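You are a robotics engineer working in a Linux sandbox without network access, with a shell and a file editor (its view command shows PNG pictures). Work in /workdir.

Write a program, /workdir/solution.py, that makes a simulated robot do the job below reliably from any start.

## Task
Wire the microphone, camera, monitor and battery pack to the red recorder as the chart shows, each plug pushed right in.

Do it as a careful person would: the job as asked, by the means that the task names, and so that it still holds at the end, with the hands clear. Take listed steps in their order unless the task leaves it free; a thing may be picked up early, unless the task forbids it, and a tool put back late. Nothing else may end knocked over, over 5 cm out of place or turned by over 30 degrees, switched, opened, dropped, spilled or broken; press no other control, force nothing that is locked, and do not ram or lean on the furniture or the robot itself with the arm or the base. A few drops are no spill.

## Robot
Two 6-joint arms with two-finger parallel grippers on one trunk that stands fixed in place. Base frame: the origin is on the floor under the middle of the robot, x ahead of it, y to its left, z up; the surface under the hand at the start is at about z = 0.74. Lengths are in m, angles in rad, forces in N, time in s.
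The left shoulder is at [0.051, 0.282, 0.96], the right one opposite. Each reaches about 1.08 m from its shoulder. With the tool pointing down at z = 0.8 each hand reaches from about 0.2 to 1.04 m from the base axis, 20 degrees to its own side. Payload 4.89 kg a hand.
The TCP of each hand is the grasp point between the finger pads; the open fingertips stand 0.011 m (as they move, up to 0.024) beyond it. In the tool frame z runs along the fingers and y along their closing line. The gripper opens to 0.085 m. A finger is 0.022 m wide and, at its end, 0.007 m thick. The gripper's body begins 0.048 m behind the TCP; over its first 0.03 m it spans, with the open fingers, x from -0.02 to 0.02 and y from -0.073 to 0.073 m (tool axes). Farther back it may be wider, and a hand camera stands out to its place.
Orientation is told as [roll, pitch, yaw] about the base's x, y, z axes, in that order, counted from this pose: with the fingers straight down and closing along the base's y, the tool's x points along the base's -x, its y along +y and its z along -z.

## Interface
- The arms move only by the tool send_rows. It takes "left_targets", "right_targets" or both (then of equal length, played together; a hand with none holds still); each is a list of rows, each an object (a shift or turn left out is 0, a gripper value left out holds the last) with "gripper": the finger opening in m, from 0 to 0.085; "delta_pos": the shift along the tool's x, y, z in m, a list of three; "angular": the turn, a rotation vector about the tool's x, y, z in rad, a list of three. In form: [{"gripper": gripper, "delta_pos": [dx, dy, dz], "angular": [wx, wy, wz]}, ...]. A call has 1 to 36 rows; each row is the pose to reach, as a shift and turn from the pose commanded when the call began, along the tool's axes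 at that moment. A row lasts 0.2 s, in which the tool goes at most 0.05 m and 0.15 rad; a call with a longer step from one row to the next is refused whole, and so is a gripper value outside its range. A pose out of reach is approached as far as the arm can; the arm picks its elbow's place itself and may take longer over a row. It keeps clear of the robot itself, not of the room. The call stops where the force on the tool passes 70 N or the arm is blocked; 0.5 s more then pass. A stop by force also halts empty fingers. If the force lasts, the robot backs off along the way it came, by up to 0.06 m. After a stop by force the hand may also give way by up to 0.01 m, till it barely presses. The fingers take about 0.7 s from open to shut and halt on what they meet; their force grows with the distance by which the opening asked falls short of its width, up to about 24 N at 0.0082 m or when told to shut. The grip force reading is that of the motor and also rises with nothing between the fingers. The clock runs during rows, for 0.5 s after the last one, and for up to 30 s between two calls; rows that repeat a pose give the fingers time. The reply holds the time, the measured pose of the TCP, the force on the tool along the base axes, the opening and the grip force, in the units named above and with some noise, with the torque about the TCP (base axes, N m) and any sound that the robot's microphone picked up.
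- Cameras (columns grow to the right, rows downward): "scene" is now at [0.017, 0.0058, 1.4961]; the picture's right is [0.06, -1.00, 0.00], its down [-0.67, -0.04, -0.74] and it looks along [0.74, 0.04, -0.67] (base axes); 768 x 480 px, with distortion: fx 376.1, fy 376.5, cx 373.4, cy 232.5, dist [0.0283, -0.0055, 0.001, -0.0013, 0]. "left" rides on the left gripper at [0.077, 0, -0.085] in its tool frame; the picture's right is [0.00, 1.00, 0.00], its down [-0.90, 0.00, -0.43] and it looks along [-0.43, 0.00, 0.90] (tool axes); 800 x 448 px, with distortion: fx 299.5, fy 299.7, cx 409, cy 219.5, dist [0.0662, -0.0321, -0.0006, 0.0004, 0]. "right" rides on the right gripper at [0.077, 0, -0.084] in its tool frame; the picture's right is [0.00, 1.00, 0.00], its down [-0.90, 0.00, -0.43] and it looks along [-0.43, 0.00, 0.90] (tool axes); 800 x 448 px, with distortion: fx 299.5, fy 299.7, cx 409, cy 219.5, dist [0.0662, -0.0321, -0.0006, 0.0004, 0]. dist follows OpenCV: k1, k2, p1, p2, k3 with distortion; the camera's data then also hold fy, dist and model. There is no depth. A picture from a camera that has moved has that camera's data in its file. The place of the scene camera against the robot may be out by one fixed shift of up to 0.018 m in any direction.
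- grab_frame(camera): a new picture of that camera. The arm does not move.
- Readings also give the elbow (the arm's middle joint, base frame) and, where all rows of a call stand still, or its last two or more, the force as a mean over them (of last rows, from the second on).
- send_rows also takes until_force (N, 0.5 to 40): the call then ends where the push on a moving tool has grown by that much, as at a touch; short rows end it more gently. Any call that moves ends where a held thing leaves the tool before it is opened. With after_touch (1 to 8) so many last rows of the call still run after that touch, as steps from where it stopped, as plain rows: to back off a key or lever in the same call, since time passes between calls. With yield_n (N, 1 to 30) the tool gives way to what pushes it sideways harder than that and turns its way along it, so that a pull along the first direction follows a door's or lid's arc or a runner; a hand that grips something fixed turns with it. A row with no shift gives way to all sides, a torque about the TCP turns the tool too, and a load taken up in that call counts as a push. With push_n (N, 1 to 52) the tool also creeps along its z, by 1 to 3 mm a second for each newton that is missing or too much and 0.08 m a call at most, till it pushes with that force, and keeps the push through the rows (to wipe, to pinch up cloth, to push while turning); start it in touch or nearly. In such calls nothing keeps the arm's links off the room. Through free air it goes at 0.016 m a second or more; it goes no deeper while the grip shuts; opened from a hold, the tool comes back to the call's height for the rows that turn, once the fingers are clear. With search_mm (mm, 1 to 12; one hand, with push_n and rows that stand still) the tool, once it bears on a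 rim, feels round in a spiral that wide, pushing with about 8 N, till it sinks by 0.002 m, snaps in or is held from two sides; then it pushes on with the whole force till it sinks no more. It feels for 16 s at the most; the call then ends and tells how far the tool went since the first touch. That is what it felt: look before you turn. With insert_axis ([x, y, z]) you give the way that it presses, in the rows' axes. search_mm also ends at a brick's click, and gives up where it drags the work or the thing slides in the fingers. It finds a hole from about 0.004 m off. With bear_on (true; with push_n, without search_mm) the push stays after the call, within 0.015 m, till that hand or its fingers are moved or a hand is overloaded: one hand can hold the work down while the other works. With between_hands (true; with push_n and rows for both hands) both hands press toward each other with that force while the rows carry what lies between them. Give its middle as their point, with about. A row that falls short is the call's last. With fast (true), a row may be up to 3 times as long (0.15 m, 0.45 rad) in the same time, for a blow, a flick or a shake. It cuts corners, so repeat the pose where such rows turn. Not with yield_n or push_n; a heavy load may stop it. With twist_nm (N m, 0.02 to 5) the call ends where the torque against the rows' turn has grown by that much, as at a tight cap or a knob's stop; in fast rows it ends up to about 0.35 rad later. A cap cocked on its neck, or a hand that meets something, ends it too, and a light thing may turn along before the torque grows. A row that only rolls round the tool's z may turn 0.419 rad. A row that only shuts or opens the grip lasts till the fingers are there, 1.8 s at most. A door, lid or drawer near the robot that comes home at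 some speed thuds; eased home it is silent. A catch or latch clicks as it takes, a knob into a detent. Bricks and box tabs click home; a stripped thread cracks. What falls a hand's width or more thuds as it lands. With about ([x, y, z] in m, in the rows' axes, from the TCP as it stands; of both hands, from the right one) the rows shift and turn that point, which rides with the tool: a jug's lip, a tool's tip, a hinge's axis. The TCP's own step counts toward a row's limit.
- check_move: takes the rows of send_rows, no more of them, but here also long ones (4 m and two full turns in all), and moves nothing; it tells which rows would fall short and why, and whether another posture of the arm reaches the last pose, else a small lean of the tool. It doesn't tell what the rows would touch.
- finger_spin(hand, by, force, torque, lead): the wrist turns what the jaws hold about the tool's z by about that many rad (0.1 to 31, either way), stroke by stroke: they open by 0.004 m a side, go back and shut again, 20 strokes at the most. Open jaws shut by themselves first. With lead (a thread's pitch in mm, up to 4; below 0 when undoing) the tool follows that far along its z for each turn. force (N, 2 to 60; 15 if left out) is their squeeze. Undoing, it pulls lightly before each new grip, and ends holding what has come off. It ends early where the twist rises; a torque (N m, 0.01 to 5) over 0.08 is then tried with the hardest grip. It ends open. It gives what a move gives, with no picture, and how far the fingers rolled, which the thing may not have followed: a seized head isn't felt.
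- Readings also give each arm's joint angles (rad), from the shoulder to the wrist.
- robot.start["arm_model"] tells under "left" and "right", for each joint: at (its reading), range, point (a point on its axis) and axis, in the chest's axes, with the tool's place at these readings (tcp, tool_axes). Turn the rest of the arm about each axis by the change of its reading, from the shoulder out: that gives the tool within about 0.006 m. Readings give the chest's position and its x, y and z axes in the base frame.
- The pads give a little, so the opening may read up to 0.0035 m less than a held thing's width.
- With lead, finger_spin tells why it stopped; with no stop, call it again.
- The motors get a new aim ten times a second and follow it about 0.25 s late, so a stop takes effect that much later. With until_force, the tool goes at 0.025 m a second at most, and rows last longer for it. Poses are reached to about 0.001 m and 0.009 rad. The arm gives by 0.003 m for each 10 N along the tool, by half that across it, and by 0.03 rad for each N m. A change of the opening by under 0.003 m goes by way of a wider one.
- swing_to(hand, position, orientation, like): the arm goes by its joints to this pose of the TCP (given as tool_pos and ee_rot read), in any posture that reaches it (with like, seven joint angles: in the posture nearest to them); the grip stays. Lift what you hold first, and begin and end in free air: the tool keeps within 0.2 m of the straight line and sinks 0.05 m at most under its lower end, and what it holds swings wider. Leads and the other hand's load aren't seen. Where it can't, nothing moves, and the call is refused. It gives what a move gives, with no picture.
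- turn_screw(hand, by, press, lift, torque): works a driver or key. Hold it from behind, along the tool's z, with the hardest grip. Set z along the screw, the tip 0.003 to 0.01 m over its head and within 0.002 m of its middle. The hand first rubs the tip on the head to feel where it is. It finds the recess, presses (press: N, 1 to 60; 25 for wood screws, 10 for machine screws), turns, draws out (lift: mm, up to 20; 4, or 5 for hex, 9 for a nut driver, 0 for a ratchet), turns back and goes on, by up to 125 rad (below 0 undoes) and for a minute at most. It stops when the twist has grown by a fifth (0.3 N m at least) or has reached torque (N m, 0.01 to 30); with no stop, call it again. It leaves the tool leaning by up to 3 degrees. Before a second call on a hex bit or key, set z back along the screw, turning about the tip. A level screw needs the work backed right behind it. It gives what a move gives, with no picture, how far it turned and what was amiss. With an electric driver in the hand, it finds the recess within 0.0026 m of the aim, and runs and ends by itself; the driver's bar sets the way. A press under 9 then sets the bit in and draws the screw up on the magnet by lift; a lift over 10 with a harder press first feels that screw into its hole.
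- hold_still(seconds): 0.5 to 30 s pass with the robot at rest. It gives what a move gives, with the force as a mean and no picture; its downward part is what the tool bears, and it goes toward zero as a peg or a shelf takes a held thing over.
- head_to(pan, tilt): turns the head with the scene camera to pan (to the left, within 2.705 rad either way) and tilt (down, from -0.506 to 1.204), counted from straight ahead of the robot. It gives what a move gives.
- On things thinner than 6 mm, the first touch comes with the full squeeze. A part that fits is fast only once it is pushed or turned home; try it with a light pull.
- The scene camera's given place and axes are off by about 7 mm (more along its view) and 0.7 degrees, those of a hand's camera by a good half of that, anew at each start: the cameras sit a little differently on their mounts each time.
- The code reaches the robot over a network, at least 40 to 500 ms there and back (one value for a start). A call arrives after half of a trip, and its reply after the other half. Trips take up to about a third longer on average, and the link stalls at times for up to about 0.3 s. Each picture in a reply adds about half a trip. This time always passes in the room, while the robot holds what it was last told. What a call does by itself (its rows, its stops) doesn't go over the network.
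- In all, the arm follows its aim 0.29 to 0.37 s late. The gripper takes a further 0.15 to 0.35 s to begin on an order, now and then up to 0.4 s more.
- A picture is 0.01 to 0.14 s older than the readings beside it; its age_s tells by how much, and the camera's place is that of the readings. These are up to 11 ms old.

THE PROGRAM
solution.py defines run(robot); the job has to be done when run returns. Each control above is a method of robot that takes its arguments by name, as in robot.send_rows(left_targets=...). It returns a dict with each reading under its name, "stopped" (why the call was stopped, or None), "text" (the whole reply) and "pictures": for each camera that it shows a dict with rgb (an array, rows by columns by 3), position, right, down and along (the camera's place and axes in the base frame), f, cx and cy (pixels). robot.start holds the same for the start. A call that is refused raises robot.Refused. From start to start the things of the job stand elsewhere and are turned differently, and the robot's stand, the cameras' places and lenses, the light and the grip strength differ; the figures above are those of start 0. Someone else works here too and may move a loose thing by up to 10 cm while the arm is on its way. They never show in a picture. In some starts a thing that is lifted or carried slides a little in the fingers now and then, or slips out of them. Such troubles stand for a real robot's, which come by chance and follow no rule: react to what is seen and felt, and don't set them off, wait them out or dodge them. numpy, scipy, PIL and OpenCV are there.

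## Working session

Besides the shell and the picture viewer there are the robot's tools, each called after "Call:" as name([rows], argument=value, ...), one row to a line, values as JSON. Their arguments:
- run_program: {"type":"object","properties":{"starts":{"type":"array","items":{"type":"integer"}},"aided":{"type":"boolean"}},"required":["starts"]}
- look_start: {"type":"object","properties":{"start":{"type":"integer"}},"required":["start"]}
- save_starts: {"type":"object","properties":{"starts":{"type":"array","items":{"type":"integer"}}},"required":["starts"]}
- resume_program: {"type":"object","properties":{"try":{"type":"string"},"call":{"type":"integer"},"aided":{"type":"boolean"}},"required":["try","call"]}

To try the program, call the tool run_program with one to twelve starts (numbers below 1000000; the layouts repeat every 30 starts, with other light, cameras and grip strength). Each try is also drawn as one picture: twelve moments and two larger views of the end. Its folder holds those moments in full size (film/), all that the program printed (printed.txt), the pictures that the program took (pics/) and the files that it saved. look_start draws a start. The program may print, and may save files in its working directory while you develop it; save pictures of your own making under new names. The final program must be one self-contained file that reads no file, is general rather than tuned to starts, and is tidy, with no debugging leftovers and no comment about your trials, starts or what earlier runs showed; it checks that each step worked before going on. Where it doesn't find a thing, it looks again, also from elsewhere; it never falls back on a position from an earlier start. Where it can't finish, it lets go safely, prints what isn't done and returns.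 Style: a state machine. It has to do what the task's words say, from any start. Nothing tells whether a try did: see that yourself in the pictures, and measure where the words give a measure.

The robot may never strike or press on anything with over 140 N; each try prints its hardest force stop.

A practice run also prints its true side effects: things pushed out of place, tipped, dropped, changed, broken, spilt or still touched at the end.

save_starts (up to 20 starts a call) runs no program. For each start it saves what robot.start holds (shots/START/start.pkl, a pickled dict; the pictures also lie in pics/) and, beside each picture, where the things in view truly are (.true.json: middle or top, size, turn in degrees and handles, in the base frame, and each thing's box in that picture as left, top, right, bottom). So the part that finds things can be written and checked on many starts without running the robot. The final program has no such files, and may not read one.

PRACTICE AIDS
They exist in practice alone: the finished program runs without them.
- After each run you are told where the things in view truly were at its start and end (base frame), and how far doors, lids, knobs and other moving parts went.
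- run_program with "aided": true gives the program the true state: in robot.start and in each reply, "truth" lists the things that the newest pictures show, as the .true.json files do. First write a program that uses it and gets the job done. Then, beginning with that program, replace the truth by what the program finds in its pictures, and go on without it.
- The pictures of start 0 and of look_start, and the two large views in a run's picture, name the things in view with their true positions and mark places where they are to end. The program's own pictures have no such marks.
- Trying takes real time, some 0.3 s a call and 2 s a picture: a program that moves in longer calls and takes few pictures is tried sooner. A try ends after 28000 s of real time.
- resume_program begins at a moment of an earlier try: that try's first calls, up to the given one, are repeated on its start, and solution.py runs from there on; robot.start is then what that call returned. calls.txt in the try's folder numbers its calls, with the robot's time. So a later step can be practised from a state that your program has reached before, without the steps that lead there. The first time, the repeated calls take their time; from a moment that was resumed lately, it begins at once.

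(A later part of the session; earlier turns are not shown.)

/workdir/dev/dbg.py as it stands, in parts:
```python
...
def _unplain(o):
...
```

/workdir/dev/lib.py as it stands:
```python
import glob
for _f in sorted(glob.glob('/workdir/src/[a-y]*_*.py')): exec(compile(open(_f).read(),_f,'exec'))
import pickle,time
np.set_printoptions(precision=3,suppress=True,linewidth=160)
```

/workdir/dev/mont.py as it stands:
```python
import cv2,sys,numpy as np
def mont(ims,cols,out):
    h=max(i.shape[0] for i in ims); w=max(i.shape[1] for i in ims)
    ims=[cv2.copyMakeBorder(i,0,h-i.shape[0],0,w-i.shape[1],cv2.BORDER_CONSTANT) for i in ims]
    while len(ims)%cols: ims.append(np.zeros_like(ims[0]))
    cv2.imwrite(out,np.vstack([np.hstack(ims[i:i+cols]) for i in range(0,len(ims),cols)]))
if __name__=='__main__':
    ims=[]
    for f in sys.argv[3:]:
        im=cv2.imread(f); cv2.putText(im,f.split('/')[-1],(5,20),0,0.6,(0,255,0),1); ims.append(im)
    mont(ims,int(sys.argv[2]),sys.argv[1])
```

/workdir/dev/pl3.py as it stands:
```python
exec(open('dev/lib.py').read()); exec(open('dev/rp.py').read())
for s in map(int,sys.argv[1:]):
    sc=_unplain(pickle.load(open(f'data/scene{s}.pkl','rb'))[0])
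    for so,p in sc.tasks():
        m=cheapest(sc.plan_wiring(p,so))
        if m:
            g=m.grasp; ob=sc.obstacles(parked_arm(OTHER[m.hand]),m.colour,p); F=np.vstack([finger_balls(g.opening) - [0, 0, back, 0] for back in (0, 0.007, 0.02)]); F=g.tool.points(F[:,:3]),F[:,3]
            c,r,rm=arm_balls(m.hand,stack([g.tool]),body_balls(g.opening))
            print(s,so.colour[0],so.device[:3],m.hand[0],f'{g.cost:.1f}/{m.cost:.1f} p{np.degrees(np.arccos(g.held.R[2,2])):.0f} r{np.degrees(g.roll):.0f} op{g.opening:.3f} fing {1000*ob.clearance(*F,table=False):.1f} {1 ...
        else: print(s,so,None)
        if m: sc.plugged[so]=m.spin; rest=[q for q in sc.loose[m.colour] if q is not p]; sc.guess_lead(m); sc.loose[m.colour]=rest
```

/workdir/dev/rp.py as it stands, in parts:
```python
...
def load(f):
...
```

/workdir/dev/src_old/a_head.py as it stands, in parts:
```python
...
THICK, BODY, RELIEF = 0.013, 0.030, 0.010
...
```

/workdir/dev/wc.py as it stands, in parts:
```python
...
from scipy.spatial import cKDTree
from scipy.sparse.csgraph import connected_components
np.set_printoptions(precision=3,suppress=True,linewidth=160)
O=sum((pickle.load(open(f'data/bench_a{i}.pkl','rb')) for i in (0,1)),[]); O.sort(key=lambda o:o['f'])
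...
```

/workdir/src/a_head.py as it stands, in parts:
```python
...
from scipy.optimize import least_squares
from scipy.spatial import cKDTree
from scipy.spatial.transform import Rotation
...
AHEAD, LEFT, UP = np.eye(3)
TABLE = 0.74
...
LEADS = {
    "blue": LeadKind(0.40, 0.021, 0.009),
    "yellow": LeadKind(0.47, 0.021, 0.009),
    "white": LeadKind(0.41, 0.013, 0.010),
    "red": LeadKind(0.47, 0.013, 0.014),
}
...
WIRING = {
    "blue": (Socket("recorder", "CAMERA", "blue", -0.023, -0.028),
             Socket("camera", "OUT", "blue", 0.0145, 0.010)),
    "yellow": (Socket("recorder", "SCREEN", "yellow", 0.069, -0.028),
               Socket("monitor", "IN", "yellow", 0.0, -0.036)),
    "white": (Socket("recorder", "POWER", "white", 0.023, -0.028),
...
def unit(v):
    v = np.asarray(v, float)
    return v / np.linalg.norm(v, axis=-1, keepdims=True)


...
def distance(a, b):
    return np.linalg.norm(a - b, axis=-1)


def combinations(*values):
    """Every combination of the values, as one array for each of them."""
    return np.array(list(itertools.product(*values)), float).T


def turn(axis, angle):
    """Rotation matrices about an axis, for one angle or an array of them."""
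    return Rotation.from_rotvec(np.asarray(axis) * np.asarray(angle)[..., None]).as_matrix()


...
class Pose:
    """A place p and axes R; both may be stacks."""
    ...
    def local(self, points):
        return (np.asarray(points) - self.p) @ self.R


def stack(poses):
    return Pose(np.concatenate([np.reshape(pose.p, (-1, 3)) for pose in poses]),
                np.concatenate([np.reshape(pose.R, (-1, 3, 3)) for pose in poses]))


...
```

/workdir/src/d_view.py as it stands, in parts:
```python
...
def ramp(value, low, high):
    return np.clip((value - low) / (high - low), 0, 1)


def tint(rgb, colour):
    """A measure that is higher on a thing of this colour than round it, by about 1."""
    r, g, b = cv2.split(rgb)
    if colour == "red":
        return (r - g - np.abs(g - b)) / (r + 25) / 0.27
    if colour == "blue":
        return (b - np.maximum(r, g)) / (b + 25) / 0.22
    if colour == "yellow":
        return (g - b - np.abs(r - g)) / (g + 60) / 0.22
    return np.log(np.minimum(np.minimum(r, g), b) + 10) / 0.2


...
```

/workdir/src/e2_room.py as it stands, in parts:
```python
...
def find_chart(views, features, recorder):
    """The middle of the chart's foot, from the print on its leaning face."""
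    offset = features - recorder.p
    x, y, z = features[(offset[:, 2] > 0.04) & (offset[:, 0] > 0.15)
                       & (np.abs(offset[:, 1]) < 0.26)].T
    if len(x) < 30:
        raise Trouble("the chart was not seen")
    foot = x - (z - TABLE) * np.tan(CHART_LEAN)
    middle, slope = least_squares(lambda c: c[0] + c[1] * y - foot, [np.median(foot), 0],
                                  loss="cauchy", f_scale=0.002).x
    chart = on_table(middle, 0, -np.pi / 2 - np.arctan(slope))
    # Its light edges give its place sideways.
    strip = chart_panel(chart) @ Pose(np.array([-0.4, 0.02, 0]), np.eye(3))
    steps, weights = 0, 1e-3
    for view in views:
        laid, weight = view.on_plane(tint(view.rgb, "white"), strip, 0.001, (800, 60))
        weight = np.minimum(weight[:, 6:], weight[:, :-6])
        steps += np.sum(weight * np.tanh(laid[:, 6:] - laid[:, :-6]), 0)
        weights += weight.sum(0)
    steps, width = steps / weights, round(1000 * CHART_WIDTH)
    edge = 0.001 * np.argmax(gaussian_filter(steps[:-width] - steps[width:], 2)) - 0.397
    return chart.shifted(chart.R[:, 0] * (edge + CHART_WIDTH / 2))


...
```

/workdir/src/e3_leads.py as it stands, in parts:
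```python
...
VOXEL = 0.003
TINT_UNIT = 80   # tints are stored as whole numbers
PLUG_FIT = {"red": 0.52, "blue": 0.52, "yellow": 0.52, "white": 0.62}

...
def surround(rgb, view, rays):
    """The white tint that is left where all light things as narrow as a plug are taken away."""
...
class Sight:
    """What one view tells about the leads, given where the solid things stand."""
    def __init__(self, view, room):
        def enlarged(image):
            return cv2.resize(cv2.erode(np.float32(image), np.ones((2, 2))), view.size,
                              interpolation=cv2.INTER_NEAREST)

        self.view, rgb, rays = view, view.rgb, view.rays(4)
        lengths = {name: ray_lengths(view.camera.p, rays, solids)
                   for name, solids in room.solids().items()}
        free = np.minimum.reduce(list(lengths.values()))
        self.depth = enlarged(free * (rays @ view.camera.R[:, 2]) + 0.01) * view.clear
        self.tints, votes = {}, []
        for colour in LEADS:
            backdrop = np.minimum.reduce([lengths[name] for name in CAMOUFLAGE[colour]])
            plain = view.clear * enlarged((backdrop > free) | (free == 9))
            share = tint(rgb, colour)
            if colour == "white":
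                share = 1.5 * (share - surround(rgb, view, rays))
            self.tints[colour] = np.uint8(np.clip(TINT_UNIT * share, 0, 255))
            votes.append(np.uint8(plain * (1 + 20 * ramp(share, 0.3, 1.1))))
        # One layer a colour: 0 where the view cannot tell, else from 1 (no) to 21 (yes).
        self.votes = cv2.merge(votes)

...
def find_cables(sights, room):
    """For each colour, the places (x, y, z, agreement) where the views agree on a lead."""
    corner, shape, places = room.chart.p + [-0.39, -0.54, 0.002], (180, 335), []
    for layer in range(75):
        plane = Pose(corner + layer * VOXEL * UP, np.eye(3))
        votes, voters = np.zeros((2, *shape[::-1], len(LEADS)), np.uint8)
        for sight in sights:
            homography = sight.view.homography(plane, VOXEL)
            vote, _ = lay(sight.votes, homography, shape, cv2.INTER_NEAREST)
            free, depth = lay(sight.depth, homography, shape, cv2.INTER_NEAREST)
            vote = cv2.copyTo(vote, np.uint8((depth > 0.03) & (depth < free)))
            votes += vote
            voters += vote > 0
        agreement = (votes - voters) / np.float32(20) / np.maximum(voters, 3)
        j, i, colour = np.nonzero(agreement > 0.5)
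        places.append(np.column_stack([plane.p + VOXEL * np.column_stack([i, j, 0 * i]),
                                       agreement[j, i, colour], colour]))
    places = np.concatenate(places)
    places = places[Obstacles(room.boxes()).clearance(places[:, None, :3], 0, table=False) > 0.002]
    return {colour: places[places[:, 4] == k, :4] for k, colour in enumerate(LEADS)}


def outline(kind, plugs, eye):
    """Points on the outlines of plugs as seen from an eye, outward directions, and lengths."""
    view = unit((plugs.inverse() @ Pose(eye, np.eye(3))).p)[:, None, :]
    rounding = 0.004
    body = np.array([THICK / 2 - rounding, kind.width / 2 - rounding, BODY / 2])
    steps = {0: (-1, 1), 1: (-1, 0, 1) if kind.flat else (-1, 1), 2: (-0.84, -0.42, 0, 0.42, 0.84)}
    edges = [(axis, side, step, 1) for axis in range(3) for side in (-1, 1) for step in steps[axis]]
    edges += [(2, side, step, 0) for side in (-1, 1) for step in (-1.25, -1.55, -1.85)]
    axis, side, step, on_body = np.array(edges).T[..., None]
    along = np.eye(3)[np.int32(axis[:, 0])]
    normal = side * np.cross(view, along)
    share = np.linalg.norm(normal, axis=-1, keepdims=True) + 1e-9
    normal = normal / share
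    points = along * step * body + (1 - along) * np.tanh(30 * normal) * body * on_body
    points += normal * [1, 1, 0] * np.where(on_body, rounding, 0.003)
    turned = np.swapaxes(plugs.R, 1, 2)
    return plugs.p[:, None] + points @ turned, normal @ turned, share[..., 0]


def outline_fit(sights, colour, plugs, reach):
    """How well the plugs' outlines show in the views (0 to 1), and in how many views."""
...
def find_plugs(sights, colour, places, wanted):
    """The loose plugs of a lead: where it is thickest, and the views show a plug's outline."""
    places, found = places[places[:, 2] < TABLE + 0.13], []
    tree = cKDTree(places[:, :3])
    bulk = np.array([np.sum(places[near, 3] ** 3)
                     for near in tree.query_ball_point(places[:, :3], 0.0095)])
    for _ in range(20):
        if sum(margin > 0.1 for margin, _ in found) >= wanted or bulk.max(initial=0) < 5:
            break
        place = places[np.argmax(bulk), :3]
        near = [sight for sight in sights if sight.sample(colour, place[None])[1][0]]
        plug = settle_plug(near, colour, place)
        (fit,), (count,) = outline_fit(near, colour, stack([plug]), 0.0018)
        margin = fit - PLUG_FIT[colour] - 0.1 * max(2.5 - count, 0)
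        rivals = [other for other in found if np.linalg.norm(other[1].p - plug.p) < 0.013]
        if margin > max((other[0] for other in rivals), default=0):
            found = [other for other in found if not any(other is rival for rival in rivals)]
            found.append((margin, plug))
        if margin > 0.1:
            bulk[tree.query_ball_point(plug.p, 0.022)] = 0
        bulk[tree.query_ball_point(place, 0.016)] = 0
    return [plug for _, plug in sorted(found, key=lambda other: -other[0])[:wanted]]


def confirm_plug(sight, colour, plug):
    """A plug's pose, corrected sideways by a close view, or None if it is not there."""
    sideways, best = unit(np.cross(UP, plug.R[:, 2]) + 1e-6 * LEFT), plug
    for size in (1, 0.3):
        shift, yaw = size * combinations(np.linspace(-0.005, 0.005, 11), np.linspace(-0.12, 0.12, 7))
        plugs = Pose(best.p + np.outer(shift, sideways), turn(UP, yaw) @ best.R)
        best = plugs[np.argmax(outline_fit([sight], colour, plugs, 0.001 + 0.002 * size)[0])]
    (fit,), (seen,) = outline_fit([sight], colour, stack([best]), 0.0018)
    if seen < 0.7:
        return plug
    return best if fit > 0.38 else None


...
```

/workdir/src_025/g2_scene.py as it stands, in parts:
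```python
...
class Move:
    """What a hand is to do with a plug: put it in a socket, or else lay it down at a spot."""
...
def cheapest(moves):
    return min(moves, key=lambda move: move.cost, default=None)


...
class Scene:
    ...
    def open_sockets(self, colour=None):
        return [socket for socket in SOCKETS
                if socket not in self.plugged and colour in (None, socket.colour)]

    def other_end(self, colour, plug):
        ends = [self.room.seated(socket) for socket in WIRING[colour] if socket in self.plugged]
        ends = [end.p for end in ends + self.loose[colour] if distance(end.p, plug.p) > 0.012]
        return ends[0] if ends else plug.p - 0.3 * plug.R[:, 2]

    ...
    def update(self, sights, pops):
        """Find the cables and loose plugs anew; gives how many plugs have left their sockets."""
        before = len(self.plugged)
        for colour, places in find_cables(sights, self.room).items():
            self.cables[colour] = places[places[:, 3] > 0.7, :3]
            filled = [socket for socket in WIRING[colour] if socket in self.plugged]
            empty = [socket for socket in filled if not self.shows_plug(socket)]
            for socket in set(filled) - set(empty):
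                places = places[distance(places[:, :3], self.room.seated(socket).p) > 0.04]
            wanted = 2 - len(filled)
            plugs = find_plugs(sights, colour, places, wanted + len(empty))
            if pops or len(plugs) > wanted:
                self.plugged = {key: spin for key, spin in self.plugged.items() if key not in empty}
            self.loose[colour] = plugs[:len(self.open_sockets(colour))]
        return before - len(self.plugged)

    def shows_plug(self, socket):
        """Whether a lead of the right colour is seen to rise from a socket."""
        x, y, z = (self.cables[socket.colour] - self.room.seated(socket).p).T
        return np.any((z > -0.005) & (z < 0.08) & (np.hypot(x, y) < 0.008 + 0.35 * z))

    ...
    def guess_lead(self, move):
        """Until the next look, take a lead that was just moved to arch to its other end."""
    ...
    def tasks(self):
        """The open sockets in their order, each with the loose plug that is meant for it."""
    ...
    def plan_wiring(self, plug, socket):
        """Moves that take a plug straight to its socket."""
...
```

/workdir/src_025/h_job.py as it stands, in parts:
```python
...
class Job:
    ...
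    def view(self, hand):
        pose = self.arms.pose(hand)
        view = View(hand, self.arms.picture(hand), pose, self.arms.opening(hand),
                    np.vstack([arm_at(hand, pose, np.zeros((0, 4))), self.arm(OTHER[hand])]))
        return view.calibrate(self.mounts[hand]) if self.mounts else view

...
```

View /workdir/view/a.png

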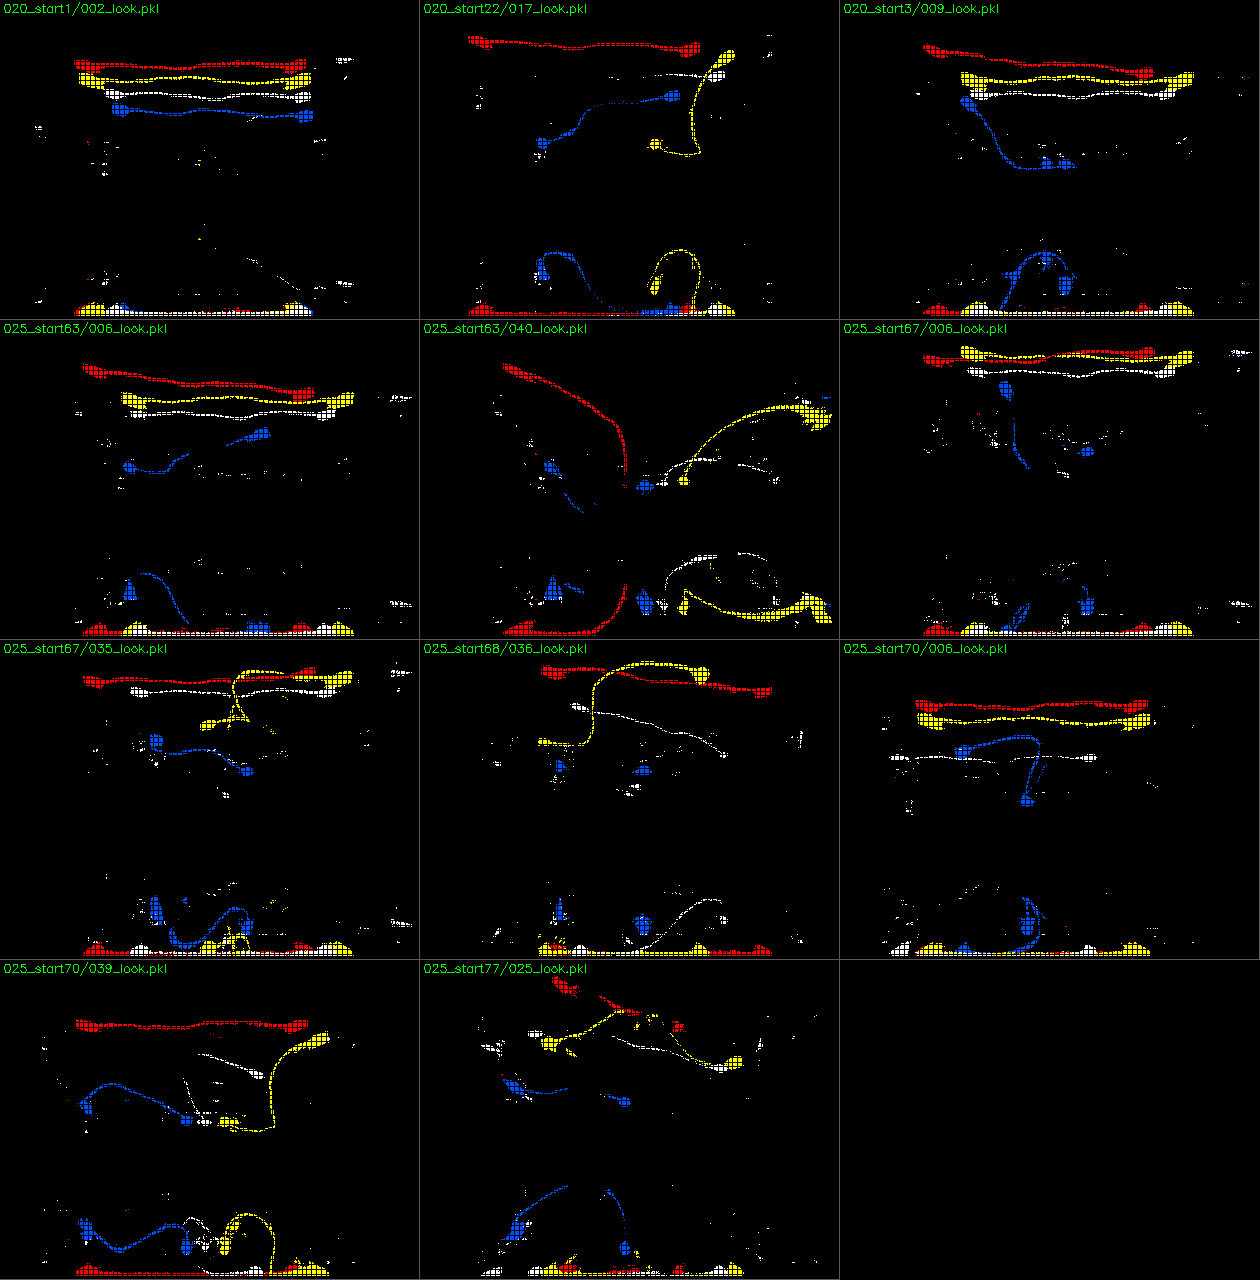

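```bash
cd /workdir; python3 - <<'E'
def sub(f,a,b,n=1):
    s=open(f).read(); assert s.count(a)>=1,(f,a); open(f,'w').write(s.replace(a,b) if n==0 else s.replace(a,b,n))
sub('src/d_view.py','+ 10) / 0.2\n','+ 10) / 0.1\n')
sub('src/e2_room.py','tint(view.rgb, "white"), strip','tint(view.rgb, "white") / 2, strip')
sub('src/a_head.py','from scipy.spatial import cKDTree','from scipy.sparse.csgraph import connected_components\nfrom scipy.spatial import cKDTree')
f='src/e3_leads.py'
sub(f,'''            if colour == "white":
                share = 1.5 * (share - surround(rgb, view, rays))
            self.tints[colour] = np.uint8(np.clip(TINT_UNIT * share, 0, 255))
''','''            self.tints[colour] = np.int16(TINT_UNIT * np.maximum(share, 0))
            if colour == "white":
                share -= surround(rgb, view, rays)
''')
sub(f,'TINT_UNIT = 80 ','TINT_UNIT = 400 ')
sub(f,'PLUG_FIT = {"red": 0.52, "blue": 0.52, "yellow": 0.52, "white": 0.62}','PLUG_FIT = {"red": 0.47, "blue": 0.45, "yellow": 0.45, "white": 0.52}')
sub(f,'[-0.39, -0.54, 0.002], (180, 335), []','[-0.47, -0.54, 0.002], (200, 335), []')
sub(f,'range(75)','range(85)')
sub(f,'''def outline(kind''','''def run_lengths(places):
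    """For each place, how far the unbroken run of places stretches that it belongs to."""
    cells, cell_of = np.unique(np.round(places[:, :3] / 0.006), axis=0, return_inverse=True)
    tree = cKDTree(cells)
    count, run_of = connected_components(tree.sparse_distance_matrix(tree, 2.1))
    lengths = [0.006 * np.linalg.norm(np.ptp(cells[run_of == run], axis=0)) for run in range(count)]
    return np.array(lengths)[run_of[cell_of]]


def outline(kind''')
sub(f,'''    places, found = places[places[:, 2] < TABLE + 0.13], []
    tree = cKDTree(places[:, :3])
    bulk = np.array([np.sum(places[near, 3] ** 3)
                     for near in tree.query_ball_point(places[:, :3], 0.0095)])
    for _ in range(20):
        if sum(margin > 0.1 for margin, _ in found) >= wanted or bulk.max(initial=0) < 5:
            break
        place = places[np.argmax(bulk), :3]
''','''    tree, found = cKDTree(places[:, :3]), []
    # A plug most likely lies low; a white patch with no cable to it may be anything.
    doubt = 0.08 * ramp(places[:, 2] - TABLE, 0.02, 0.08)
    doubt += 0.2 * ramp(-run_lengths(places), -0.11, -0.05) * (colour == "white")
    bulk = np.array([np.sum(places[near, 3] ** 3)
                     for near in tree.query_ball_point(places[:, :3], 0.0095)])
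    bulk = bulk * (1 - 3 * doubt) * (places[:, 2] < TABLE + 0.13)
    for _ in range(6 * wanted + 2):
        if sum(margin > 0.1 for margin, _ in found) >= wanted or bulk.max(initial=0) < 5:
            break
        place, its_doubt = places[np.argmax(bulk), :3], doubt[np.argmax(bulk)]
''')
sub(f,'- 0.1 * max(2.5 - count, 0)','- its_doubt - 0.05 * max(2.5 - count, 0)')
s=open(f).read(); a=s.index('def confirm_plug'); b=s.index('    (fit,), (seen,) = outline_fit([sight]')
s=s[:a]+'''def confirm_plug(sight, colour, plug):
    """A plug's pose, corrected by a close view, or None if it is not there."""
    sideways, best = unit(np.cross(UP, plug.R[:, 2]) + 1e-6 * LEFT), plug
    for size in (1, 0.5, 0.2):
        shift, slide, yaw = size * combinations(*(np.linspace(-x, x, 7) for x in (0.005, 0.006, 0.12)))
        plugs = Pose(best.p + np.outer(shift, sideways) + np.outer(slide, plug.R[:, 2]),
                     turn(UP, yaw) @ best.R)
        fits = outline_fit([sight], colour, plugs, 0.001 + 0.002 * size)[0]
        best = plugs[np.argmax(fits - 2 * distance(plugs.p, plug.p))]
'''+s[b:]
open(f,'w').write(s)
sub('src/g2_scene.py','''            self.cables[colour] = places[places[:, 3] > 0.7, :3]
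''','''            self.cables[colour] = places[places[:, 3] > 0.7, :3]
''')
sub('src/g2_scene.py','''            self.loose[colour] = plugs[:len(self.open_sockets(colour))]
''','''            self.loose[colour] = plugs[:len(self.open_sockets(colour))]
            self.drop_strays(colour)
''')
sub('src/g2_scene.py','''    def shows_plug''','''    def ends(self, colour):
        seated = [self.room.seated(socket) for socket in WIRING[colour] if socket in self.plugged]
        return [plug.p for plug in seated + self.loose[colour]]

    def drop_strays(self, colour):
        """Forget specks, and places that the lead is too short to reach."""
        places = self.cables[colour]
        detour = sum(distance(places, end) for end in self.ends(colour))
        self.cables[colour] = places[(run_lengths(places) > 0.035) & (detour < LEADS[colour].length + 0.07)]

    def shows_plug''')
sub('src/g2_scene.py','''        ends = [self.room.seated(socket) for socket in WIRING[colour] if socket in self.plugged]
        ends = [end.p for end in ends + self.loose[colour] if distance(end.p, plug.p) > 0.012]
''','''        ends = [end for end in self.ends(colour) if distance(end, plug.p) > 0.012]
''')
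E
python3 - <<'E'
exec(open('/workdir/dev/lib.py').read())
print(run_lengths(np.zeros((0,4))),run_lengths(np.zeros((1,4))))
print(find_plugs([],'white',np.zeros((0,4)),2))
E
cat > dev/cp.py <<'E'
exec(open('dev/lib.py').read()); exec(open('dev/rp.py').read())
R=[]
for f in sorted(glob.glob('runs/025_*/*_take*.pkl')):
    b,a,V=load(f); m=b['move']
    if not m or not V: continue
    T=np.array([x['centre'] for x in V[0].truth if x['name']==m.colour+' plug'])
    if not len(T): continue
    S=Sight(V[0],b['scene'].room); p=confirm_plug(S,m.colour,m.plug); k=LEADS[m.colour]
    e=lambda p:1000*(min(p.local(T),key=np.linalg.norm)-[0,0,(k.tip-RELIEF)/2])
    if p is None or max(np.abs(e(p)).max(),np.abs(e(m.plug)).max())>2.2: print(f[5:],m.colour,e(m.plug).round(1),p and (e(p).round(1),outline_fit([S],m.colour,stack([p]),0.0018)))
    if p: R.append(np.r_[e(m.plug),e(p),outline_fit([S],m.colour,stack([p]),0.0018)[0]])
print(np.percentile(np.abs(R),[5,50,90],axis=0).round(2))
E
export OMP_NUM_THREADS=1; python3 dev/cp.py; time (python3 dev/bench.py 0 b & python3 dev/bench.py 1 b; wait); python3 dev/bres.py b
```

```text
[] [0.]
[]
025_start63/008_take.pkl blue [-2.3  0.2  1.3] (array([-2.3, -0.1,  0.3]), (array([0.732]), array([1.])))
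025_start63/027_take.pkl white [-1.2  1.   0.3] (array([-1.2,  0.8, -2.7]), (array([0.838]), array([1.])))
025_start63/042_take.pkl red [-2.5 -0.4  4.8] (array([-2.5, -0.5,  0.8]), (array([0.764]), array([1.])))
025_start66/017_take.pkl blue [-45.1 -12.1  16.1] None
025_start66/021_take.pkl blue [-7.6  4.9  6.2] None
025_start67/017_take.pkl yellow [-1.1 -0.2  1.5] (array([-1.1, -0.7,  6.3]), (array([0.648]), array([1.])))
025_start67/029_take.pkl yellow [-2.6 -0.1  2.3] (array([-2.6, -0.1,  1.3]), (array([0.768]), array([0.915])))
025_start68/029_take.pkl white [-0.5  0.5  0.9] (array([-0.5,  0.2,  3.5]), (array([0.766]), array([1.])))
025_start70/014_take.pkl blue [  9.9  49.7 -44.4] (array([ 10.8,  49.7, -42.6]), (array([0.42]), array([1.])))
025_start70/018_take.pkl blue [ 0.7 -0.1 -0.9] (array([ 1. , -0.1,  6.1]), (array([0.723]), array([1.])))
025_start70/046_take.pkl yellow [-0.6 -0.4 -1.2] (array([-0.6,  0.2, -2.2]), (array([0.755]), array([1.])))
025_start70/051_take.pkl red [-0.6  1.1 -0.8] (array([-0.6,  0.8, -2.8]), (array([0.738]), array([1.])))
[[0.19 0.03 0.12 0.18 0.12 0.2  0.62]
 [0.7  0.5  0.76 0.75 0.48 1.23 0.76]
 [2.16 1.04 1.67 2.13 0.85 2.69 0.79]]
97 looks, mean cpu 7.4
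  MISS blue 25/66/023_look [ 0.886 -0.184  0.76 ] e 1000 fit 0.48 n 1.4
  MISS blue 25/66/027_look [ 0.887 -0.184  0.76 ] e 1000 None
  OFF blue 25/66/032_look [ 0.886 -0.184  0.76 ] e 6 fit 0.48 n 1.1
blue 74 true fits [0.476 0.511 0.596 0.679] false 17 [0.332 0.357 0.371 0.375] err [1.375 2.047 3.924]
  MISS yellow 20/3/054_look [ 0.694 -0.465  0.763] e 1000 fit 0.49 n 1.4
  MISS yellow 25/68/032_look [0.832 0.161 0.746] e 409 fit 0.33 n 1.4
yellow 149 true fits [0.333 0.542 0.61  0.677] false 26 [0.273 0.401 0.417 0.428] err [1.348 2.102 2.787]
  MISS white 20/22/017_look [0.898 0.197 0.746] e 227 fit 0.56 n 3.9
  FALSE white 20/22/017_look [0.694 0.174 0.844] ['0.68 n 3.0']
  MISS white 20/22/029_look [0.898 0.197 0.746] e 212 fit 0.59 n 3.9
  FALSE white 20/22/029_look [0.7   0.169 0.818] ['0.70 n 2.2']
  MISS white 25/66/010_survey [ 0.857 -0.302  0.746] e 456 None
  MISS white 25/66/019_look [ 0.866 -0.309  0.746] e 444 None
  MISS white 25/66/023_look [ 0.866 -0.309  0.746] e 445 None
  MISS white 25/66/027_look [ 0.866 -0.309  0.746] e 443 None
  FALSE white 25/66/027_look [0.645 0.186 0.823] ['0.77 n 1.9']
  MISS white 25/66/032_look [ 0.867 -0.309  0.746] e 443 None
  FALSE white 25/66/032_look [0.645 0.189 0.824] ['0.72 n 2.0']
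  tilt white 25/68/032_look [0.92  0.064 0.748] -0.12
  tilt white 25/77/025_look [ 0.824 -0.267  0.748] 0.12
white 151 true fits [0.561 0.599 0.656 0.778] false 117 [0.369 0.529 0.692 0.766] err [1.42  2.177 4.506]
  MISS red 20/3/024_look [0.961 0.234 0.746] e 13 fit 0.54 n 2.5
  FALSE red 20/3/024_look [0.956 0.223 0.75 ] ['0.55 n 2.7']
  OFF red 20/3/040_look [0.961 0.234 0.746] e 8 None
  OFF red 20/3/054_look [0.93  0.216 0.746] e 5 fit 0.55 n 3.2
  OFF red 25/63/006_look [0.961 0.234 0.746] e 5 fit 0.59 n 2.7
  OFF red 25/63/015_look [0.961 0.234 0.746] e 6 fit 0.60 n 2.7
  OFF red 25/63/020_look [0.961 0.234 0.746] e 5 fit 0.60 n 2.6
  OFF red 25/63/025_look [0.961 0.234 0.746] e 6 fit 0.59 n 2.4
  OFF red 25/63/030_look [0.961 0.234 0.746] e 8 None
  OFF red 25/63/035_look [0.961 0.234 0.746] e 7 None
  OFF red 25/63/040_look [0.961 0.233 0.746] e 7 None
  OFF red 25/63/045_look [0.961 0.231 0.746] e 6 fit 0.59 n 2.6
  MISS red 25/66/019_look [ 0.917 -0.353  0.75 ] e 417 fit 0.46 n 2.5
  MISS red 25/66/032_look [ 0.919 -0.355  0.751] e 420 fit 0.46 n 3.0
  MISS red 25/77/010_survey [ 0.931 -0.177  0.77 ] e 15 None
  FALSE red 25/77/010_survey [ 0.921 -0.171  0.76 ] ['0.48 n 3.2']
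  MISS red 25/77/011_look [ 0.931 -0.177  0.77 ] e 311 None
  MISS red 25/77/016_look [ 0.931 -0.177  0.77 ] e 310 None
  MISS red 25/77/021_look [ 0.931 -0.177  0.77 ] e 311 None
  MISS red 25/77/025_look [ 0.931 -0.177  0.77 ] e 311 None
red 168 true fits [0.456 0.518 0.6   0.675] false 86 [0.338 0.385 0.441 0.453] err [2.448 3.506 4.809]
real	6m23.867s
user	12m23.358s
sys	0m5.351s
```

```bash
cd /workdir; python3 - <<'E'
def sub(f,a,b,n=1):
    s=open(f).read(); assert s.count(a)>=1,(f,a); open(f,'w').write(s.replace(a,b) if n==0 else s.replace(a,b,n))
f='src/e3_leads.py'
sub(f,'''    doubt = 0.08 * ramp(places[:, 2] - TABLE, 0.02, 0.08)
    doubt += 0.2 * ramp(-run_lengths(places), -0.11, -0.05) * (colour == "white")
''','''    doubt = 0.08 * ramp(places[:, 2] - TABLE, 0.02, 0.07)
    if colour == "white":
        doubt = 2 * doubt + 0.15 * ramp(-run_lengths(places), -0.11, -0.05)
''')
sub(f,'fits - 2 * distance(plugs.p, plug.p)','fits - SLIDE * np.abs(plug.local(plugs.p)[:, 2])')
E
for k in 6 12 20; do echo == $k; (echo "SLIDE=$k"; cat dev/cp.py) > /tmp/cp$k.py; python3 /tmp/cp$k.py | cut -c1-120 | sed 's/array//g' | grep -v -E '66/0(17|21)|70/014'; done
```

```text
== 6
025_start63/008_take.pkl blue [-2.3  0.2  1.3] (([-2.3, -0.1,  0.1]), (([0.731]), ([1.])))
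025_start63/027_take.pkl white [-1.2  1.   0.3] (([-1.2,  0.8, -2.7]), (([0.838]), ([1.])))
025_start63/042_take.pkl red [-2.5 -0.4  4.8] (([-2.5, -0.5,  0.8]), (([0.764]), ([1.])))
025_start67/017_take.pkl yellow [-1.1 -0.2  1.5] (([-1.1, -0.7,  6.3]), (([0.648]), ([1.])))
025_start67/029_take.pkl yellow [-2.6 -0.1  2.3] (([-2.6, -0.1,  1.3]), (([0.768]), ([0.915])))
025_start68/029_take.pkl white [-0.5  0.5  0.9] (([-0.5,  0.2,  3.5]), (([0.766]), ([1.])))
025_start70/018_take.pkl blue [ 0.7 -0.1 -0.9] (([ 1. , -0.1,  5.7]), (([0.72]), ([1.])))
025_start70/046_take.pkl yellow [-0.6 -0.4 -1.2] (([-0.6,  0.2, -2.2]), (([0.755]), ([1.])))
025_start70/051_take.pkl red [-0.6  1.1 -0.8] (([-0.6,  0.9, -2.6]), (([0.741]), ([1.])))
[[0.19 0.03 0.12 0.18 0.12 0.16 0.62]
 [0.7  0.5  0.76 0.75 0.48 1.17 0.76]
 [2.16 1.04 1.67 2.13 0.92 2.55 0.79]]
== 12
025_start63/008_take.pkl blue [-2.3  0.2  1.3] (([-2.3, -0.1,  0.5]), (([0.733]), ([1.])))
025_start63/042_take.pkl red [-2.5 -0.4  4.8] (([-2.5, -0.5,  0.8]), (([0.764]), ([1.])))
025_start67/029_take.pkl yellow [-2.6 -0.1  2.3] (([-2.6, -0.3,  1.5]), (([0.768]), ([0.915])))
025_start68/029_take.pkl white [-0.5  0.5  0.9] (([-0.5, -0.3,  3.1]), (([0.761]), ([1.])))
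025_start70/032_take.pkl white [-0.5 -0.1 -0.7] (([-0.5, -0.9,  4.1]), (([0.723]), ([1.])))
025_start70/046_take.pkl yellow [-0.6 -0.4 -1.2] (([-0.6,  0.2, -2.4]), (([0.755]), ([1.])))
025_start70/051_take.pkl red [-0.6  1.1 -0.8] (([-0.6,  0.9, -2.6]), (([0.741]), ([1.])))
[[0.19 0.03 0.12 0.18 0.12 0.19 0.6 ]
 [0.7  0.5  0.76 0.75 0.48 1.16 0.76]
 [2.16 1.04 1.67 2.13 0.93 1.9  0.79]]
== 20
025_start63/008_take.pkl blue [-2.3  0.2  1.3] (([-2.3, -0.1,  0.5]), (([0.733]), ([1.])))
025_start63/042_take.pkl red [-2.5 -0.4  4.8] (([-2.5, -0.5,  0.8]), (([0.764]), ([1.])))
025_start67/029_take.pkl yellow [-2.6 -0.1  2.3] (([-2.6, -0.3,  1.5]), (([0.768]), ([0.915])))
[[0.19 0.03 0.12 0.19 0.12 0.2  0.6 ]
 [0.7  0.5  0.76 0.75 0.48 0.99 0.76]
 [2.16 1.04 1.67 2.13 0.92 1.64 0.79]]
```

```bash
cd /workdir; sed -i 's/fits - SLIDE \* np.abs/fits - 20 * np.abs/; s/return best if fit > 0.38 else None/return best if fit > 0.45 else None/' src/e3_leads.py; cat > dev/pl4.py <<'E'
exec(open('dev/lib.py').read()); exec(open('dev/rp.py').read())
cv2.setNumThreads(1)
OPT=dict(old=dict(FOR_WIRING),yaw=dict(FOR_WIRING,yaws=range(-30,31,10)),roll=dict(FOR_WIRING,yaws=range(-30,31,10),rolls=range(-12,13,6)),
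  all=dict(pitches=range(25,96,10),yaws=range(-30,31,10),rolls=range(-12,13,6),flips=(0,1)))
for s in map(int,sys.argv[1:]):
    sc=_unplain(pickle.load(open(f'data/scene{s}.pkl','rb'))[0])
    for c in LEADS: sc.drop_strays(c)
    for so,p in sc.tasks():
        out=[]
        for k,o in OPT.items():
            FOR_WIRING=o; m=cheapest(sc.plan_wiring(p,so))
            if m:
                g=m.grasp; y=m.plug.R.T@g.tool.R[:,1]
                out.append(f'{m.hand[0]} {g.cost:2.0f}/{m.cost:2.0f} p{np.degrees(np.arccos(g.held.R[2,2])):.0f} y{np.degrees(np.arcsin(y[2])):+3.0f} r{np.degrees(g.roll):+3.0f} f{int(g.tool.R[:,0]@p.R[:,2]<0)}')
            else: out.append('-'.ljust(24))
            if k=='old' and m and m.cost<15: break
        if len(out)>1: print(f'{s:2}',so.colour[0],so.device[:3],' | '.join(out),p.p[:2].round(2),flush=True)
        sc.plugged[so]=m.spin if m else 0.; rest=[q for q in sc.loose[so.colour] if q is not p]; sc.guess_lead(Move('left',so.colour,p,None,0,so)); sc.loose[so.colour]=rest
E
export OMP_NUM_THREADS=1; time (python3 dev/pl4.py $(seq 0 14) > /tmp/a & python3 dev/pl4.py $(seq 15 29) > /tmp/b; wait); cat /tmp/a /tmp/b | awk '$2!="r"'; cat /tmp/a /tmp/b | wc -l
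```

```text
 0 y rec l 19/24 p35 y -0 r -7 f0 | l 19/24 p35 y -0 r -7 f0 | l 19/24 p35 y -0 r -6 f0 | l 19/24 p35 y -0 r -6 f0 [0.89 0.25]
 0 y mon r 16/22 p45 y +0 r +7 f0 | r 16/22 p45 y +0 r +7 f0 | r 16/22 p45 y +0 r +6 f0 | r 16/22 p45 y +0 r +6 f0 [ 0.89 -0.26]
 1 y rec l 19/26 p35 y +0 r -7 f0 | l 19/26 p35 y +0 r -7 f0 | l 19/26 p35 y +0 r -6 f0 | l 19/26 p35 y +0 r -6 f0 [0.89 0.24]
 1 y mon r 13/18 p45 y+10 r +7 f0 | r 13/18 p45 y+10 r +7 f0 | r  9/16 p55 y -0 r+12 f0 | r  8/14 p65 y -0 r+12 f1 [ 0.89 -0.27]
 2 y rec r 11/15 p35 y -0 r +0 f0 | r 11/15 p35 y -0 r +0 f0 | r 10/14 p35 y -0 r +6 f0 | r 10/14 p55 y -0 r -6 f1 [0.89 0.13]
 4 y rec l 30/37 p35 y-10 r -7 f0 | l 25/32 p35 y-20 r -7 f0 | l 25/32 p35 y-20 r -6 f0 | l 25/32 p35 y-20 r -6 f0 [0.94 0.24]
 4 y mon r 15/21 p55 y +0 r +7 f0 | r 15/21 p55 y +0 r +7 f0 | r 15/21 p55 y +0 r +6 f0 | r 15/21 p55 y +0 r +6 f0 [ 0.94 -0.27]
 5 y rec l 23/30 p35 y -0 r -7 f0 | l 23/30 p35 y -0 r -7 f0 | l 24/30 p35 y -0 r-12 f0 | l 24/30 p35 y -0 r-12 f0 [0.89 0.24]
 5 y mon r 14/20 p45 y+10 r +7 f0 | r 14/20 p45 y+10 r +7 f0 | r 12/19 p55 y -0 r+12 f0 | r 12/19 p55 y -0 r+12 f0 [ 0.89 -0.27]
 7 b cam -                        | -                        | -                        | -                        [0.92 0.1 ]
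 7 y rec -                        | -                        | -                        | -                        [1.   0.14]
 7 w rec -                        | l 30/32 p65 y-30 r +0 f0 | l 30/32 p65 y-30 r +0 f0 | l 30/32 p65 y-30 r +0 f0 [0.96 0.12]
 7 y mon -                        | -                        | r 26/32 p35 y+10 r +6 f0 | r 26/32 p35 y+10 r +6 f0 [ 0.99 -0.37]
 8 y rec -                        | -                        | -                        | -                        [0.98 0.31]
 8 w rec -                        | l 14/16 p65 y-20 r -7 f0 | l 11/13 p65 y-10 r-12 f0 | l 11/13 p65 y-10 r-12 f0 [0.94 0.12]
 8 w bat r 19/21 p65 y -0 r -7 f0 | r 19/21 p65 y -0 r -7 f0 | r 19/21 p65 y -0 r -6 f0 | r 19/21 p65 y -0 r -6 f0 [ 0.92 -0.33]
 8 y mon -                        | r 28/35 p55 y+20 r +7 f0 | r 26/33 p55 y+10 r+12 f0 | r 26/33 p55 y+10 r+12 f0 [ 0.99 -0.21]
 9 y rec l 11/17 p35 y +0 r -7 f0 | l 11/17 p35 y +0 r -7 f0 | l 11/17 p35 y +0 r -6 f0 | l 11/17 p35 y +0 r -6 f0 [0.89 0.24]
10 y rec l 20/27 p35 y +0 r -7 f0 | l 20/27 p35 y +0 r -7 f0 | l 21/27 p35 y +0 r -6 f0 | l 21/27 p35 y +0 r -6 f0 [0.89 0.25]
10 w rec -                        | -                        | -                        | -                        [0.8  0.31]
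10 w bat -                        | r 12/14 p65 y+20 r +7 f0 | r 11/12 p65 y+10 r-12 f0 | r 11/12 p65 y+10 r-12 f0 [ 0.8  -0.14]
10 y mon r 15/22 p45 y +0 r +0 f0 | r 15/22 p45 y +0 r +0 f0 | r 15/22 p45 y +0 r +0 f0 | r 15/22 p45 y +0 r +0 f0 [ 0.89 -0.27]
11 b cam l 15/18 p65 y -0 r -7 f0 | l 15/18 p65 y -0 r -7 f0 | l 17/18 p55 y -0 r -6 f0 | l 17/18 p55 y -0 r -6 f0 [0.92 0.2 ]
11 y rec -                        | -                        | -                        | -                        [0.99 0.19]
11 y mon r  9/22 p55 y+10 r +7 f0 | r  9/22 p55 y+10 r +7 f0 | r  8/21 p55 y+10 r +6 f0 | r  8/21 p55 y+10 r +6 f0 [ 0.99 -0.33]
13 b cam -                        | l 21/25 p65 y+30 r -7 f0 | l 23/27 p65 y+29 r-12 f0 | l 10/19 p75 y -0 r+12 f1 [0.85 0.21]
13 y rec -                        | -                        | -                        | -                        [0.99 0.24]
13 y mon -                        | -                        | -                        | r  9/18 p55 y-10 r +6 f1 [ 0.99 -0.27]
15 y rec l 17/24 p35 y-10 r +0 f0 | l 17/24 p35 y-10 r +0 f0 | l 13/20 p35 y-10 r +6 f0 | l 13/20 p35 y-10 r +6 f0 [0.89 0.24]
15 y mon r  9/15 p55 y +0 r +7 f0 | r  9/15 p55 y +0 r +7 f0 | r 10/16 p55 y +0 r +6 f0 | r 10/16 p55 y +0 r +6 f0 [ 0.89 -0.27]
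17 y rec -                        | l 35/41 p35 y-30 r +7 f0 | l 35/41 p35 y-30 r +6 f0 | l 35/41 p35 y-30 r +6 f0 [0.94 0.19]
18 b cam r 11/16 p35 y+10 r +7 f0 | r 11/16 p35 y+10 r +7 f0 | r  8/13 p35 y +0 r+12 f0 | r  8/13 p35 y +0 r+12 f0 [0.79 0.17]
18 y mon r 20/25 p55 y -0 r +7 f0 | r 18/24 p35 y+20 r +0 f0 | r 18/24 p35 y+20 r +0 f0 | r 18/24 p35 y+20 r +0 f0 [ 0.89 -0.16]
20 y rec l 21/27 p35 y -0 r -7 f0 | l 21/27 p35 y -0 r -7 f0 | l 20/26 p35 y +0 r -6 f0 | l 20/26 p35 y +0 r -6 f0 [0.89 0.24]
20 y mon r 14/20 p55 y +0 r +7 f0 | r 14/20 p55 y +0 r +7 f0 | r 12/18 p55 y-20 r+12 f0 | r 12/18 p55 y-20 r+12 f0 [ 0.89 -0.27]
21 y rec l 14/20 p35 y-10 r +0 f0 | l 14/20 p35 y-10 r +0 f0 | l 10/17 p35 y -0 r-12 f0 | l 10/17 p35 y -0 r-12 f0 [0.89 0.24]
22 b rec r 37/38 p55 y +0 r -7 f0 | r 37/38 p55 y +0 r -7 f0 | r 41/42 p55 y +0 r -6 f0 | r 41/42 p55 y +0 r -6 f0 [ 0.86 -0.23]
22 y rec l 18/26 p35 y-10 r -7 f0 | l 18/26 p35 y-10 r -7 f0 | l 18/26 p35 y-10 r -6 f0 | l 18/26 p35 y-10 r -6 f0 [0.94 0.24]
23 y rec -                        | l 36/40 p35 y-30 r +7 f0 | l 35/39 p35 y-30 r +6 f0 | l 35/39 p35 y-30 r +6 f0 [0.94 0.19]
24 y rec -                        | r 32/37 p55 y-20 r -7 f0 | r 32/36 p55 y-20 r-12 f0 | r 33/36 p55 y+20 r-12 f1 [0.94 0.14]
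25 b rec -                        | -                        | -                        | -                        [ 0.87 -0.33]
25 y rec -                        | -                        | -                        | -                        [0.99 0.23]
25 y mon -                        | r 24/30 p35 y+20 r +0 f0 | r 23/29 p35 y+10 r+12 f0 | r  9/16 p45 y-10 r +6 f1 [ 0.94 -0.28]
26 y rec -                        | -                        | -                        | -                        [0.99 0.24]
26 w rec l 43/44 p45 y+10 r -7 f0 | l 43/44 p45 y+10 r -7 f0 | l 16/18 p55 y+20 r-12 f0 | l 16/18 p55 y+20 r-12 f0 [0.91 0.21]
26 w bat -                        | -                        | -                        | -                        [ 0.85 -0.24]
26 y mon -                        | r 15/22 p45 y+20 r +0 f0 | r 13/19 p45 y+10 r+12 f0 | r 13/19 p45 y+10 r+12 f0 [ 0.99 -0.27]
27 b rec -                        | r 21/26 p65 y-20 r -7 f0 | r 23/27 p65 y-20 r-12 f0 | r 23/27 p65 y-20 r-12 f0 [ 0.82 -0.25]
27 y rec l 15/22 p35 y -0 r -7 f0 | l 15/22 p35 y -0 r -7 f0 | l 15/22 p35 y -0 r -6 f0 | l 15/22 p35 y -0 r -6 f0 [0.89 0.24]
28 y rec l 19/25 p35 y -0 r -7 f0 | l 19/25 p35 y -0 r -7 f0 | l 19/25 p35 y -0 r-12 f0 | l 19/25 p35 y -0 r-12 f0 [0.89 0.24]
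28 y mon r 18/23 p35 y -0 r +7 f0 | r 18/23 p35 y -0 r +7 f0 | r 12/17 p35 y -0 r+12 f0 | r 12/17 p35 y -0 r+12 f0 [ 0.89 -0.27]
29 b cam -                        | l 12/13 p35 y+20 r +7 f0 | l  9/13 p65 y+10 r+12 f0 | l  9/13 p65 y+10 r+12 f0 [0.76 0.27]
85
real	1m23.407s
user	2m41.208s
sys	0m0.443s
```

```bash
cd /workdir; python3 dev/pl3.py 0 5 20 28 4 | grep -E ' y '; python3 dev/tv.py 25:70:1:25:30:34:39:44
```

```text
0 y rec l 39.9/43.5 p25 r0 op0.034 fing 3.6 -6.4 body 4 -29 room 4 [0.892 0.252 0.747]
0 y mon r 17.8/25.0 p55 r0 op0.030 fing 7.2 -5.7 body 17 -9 room 32 [ 0.89  -0.263  0.747]
5 y rec l 33.3/40.2 p35 r-7 op0.030 fing 4.2 -5.4 body 12 -29 room 15 [0.89  0.243 0.747]
5 y mon r 15.9/21.6 p35 r7 op0.034 fing 9.0 -2.8 body 19 -9 room 19 [ 0.891 -0.273  0.747]
20 y rec l 36.4/42.4 p35 r-7 op0.030 fing 4.9 -5.9 body 10 -38 room 20 [0.89  0.243 0.746]
20 y mon r 14.0/24.1 p55 r7 op0.030 fing 9.7 -4.4 body 28 0 room 68 [ 0.89  -0.272  0.747]
28 y rec l 20.1/26.5 p35 r-7 op0.030 fing 15.3 -3.7 body 17 -17 room 16 [0.89  0.244 0.747]
28 y mon r 19.8/24.9 p35 r7 op0.034 fing 8.7 -2.8 body 15 -17 room 18 [ 0.888 -0.27   0.747]
4 y rec l 29.8/36.9 p35 r-7 op0.034 fing 38.6 13.4 body 19 -42 room 17 [0.94  0.242 0.747]
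4 y mon r 15.4/21.3 p55 r7 op0.030 fing 9.3 -5.4 body 28 -0 room 22 [ 0.941 -0.274  0.747]
```

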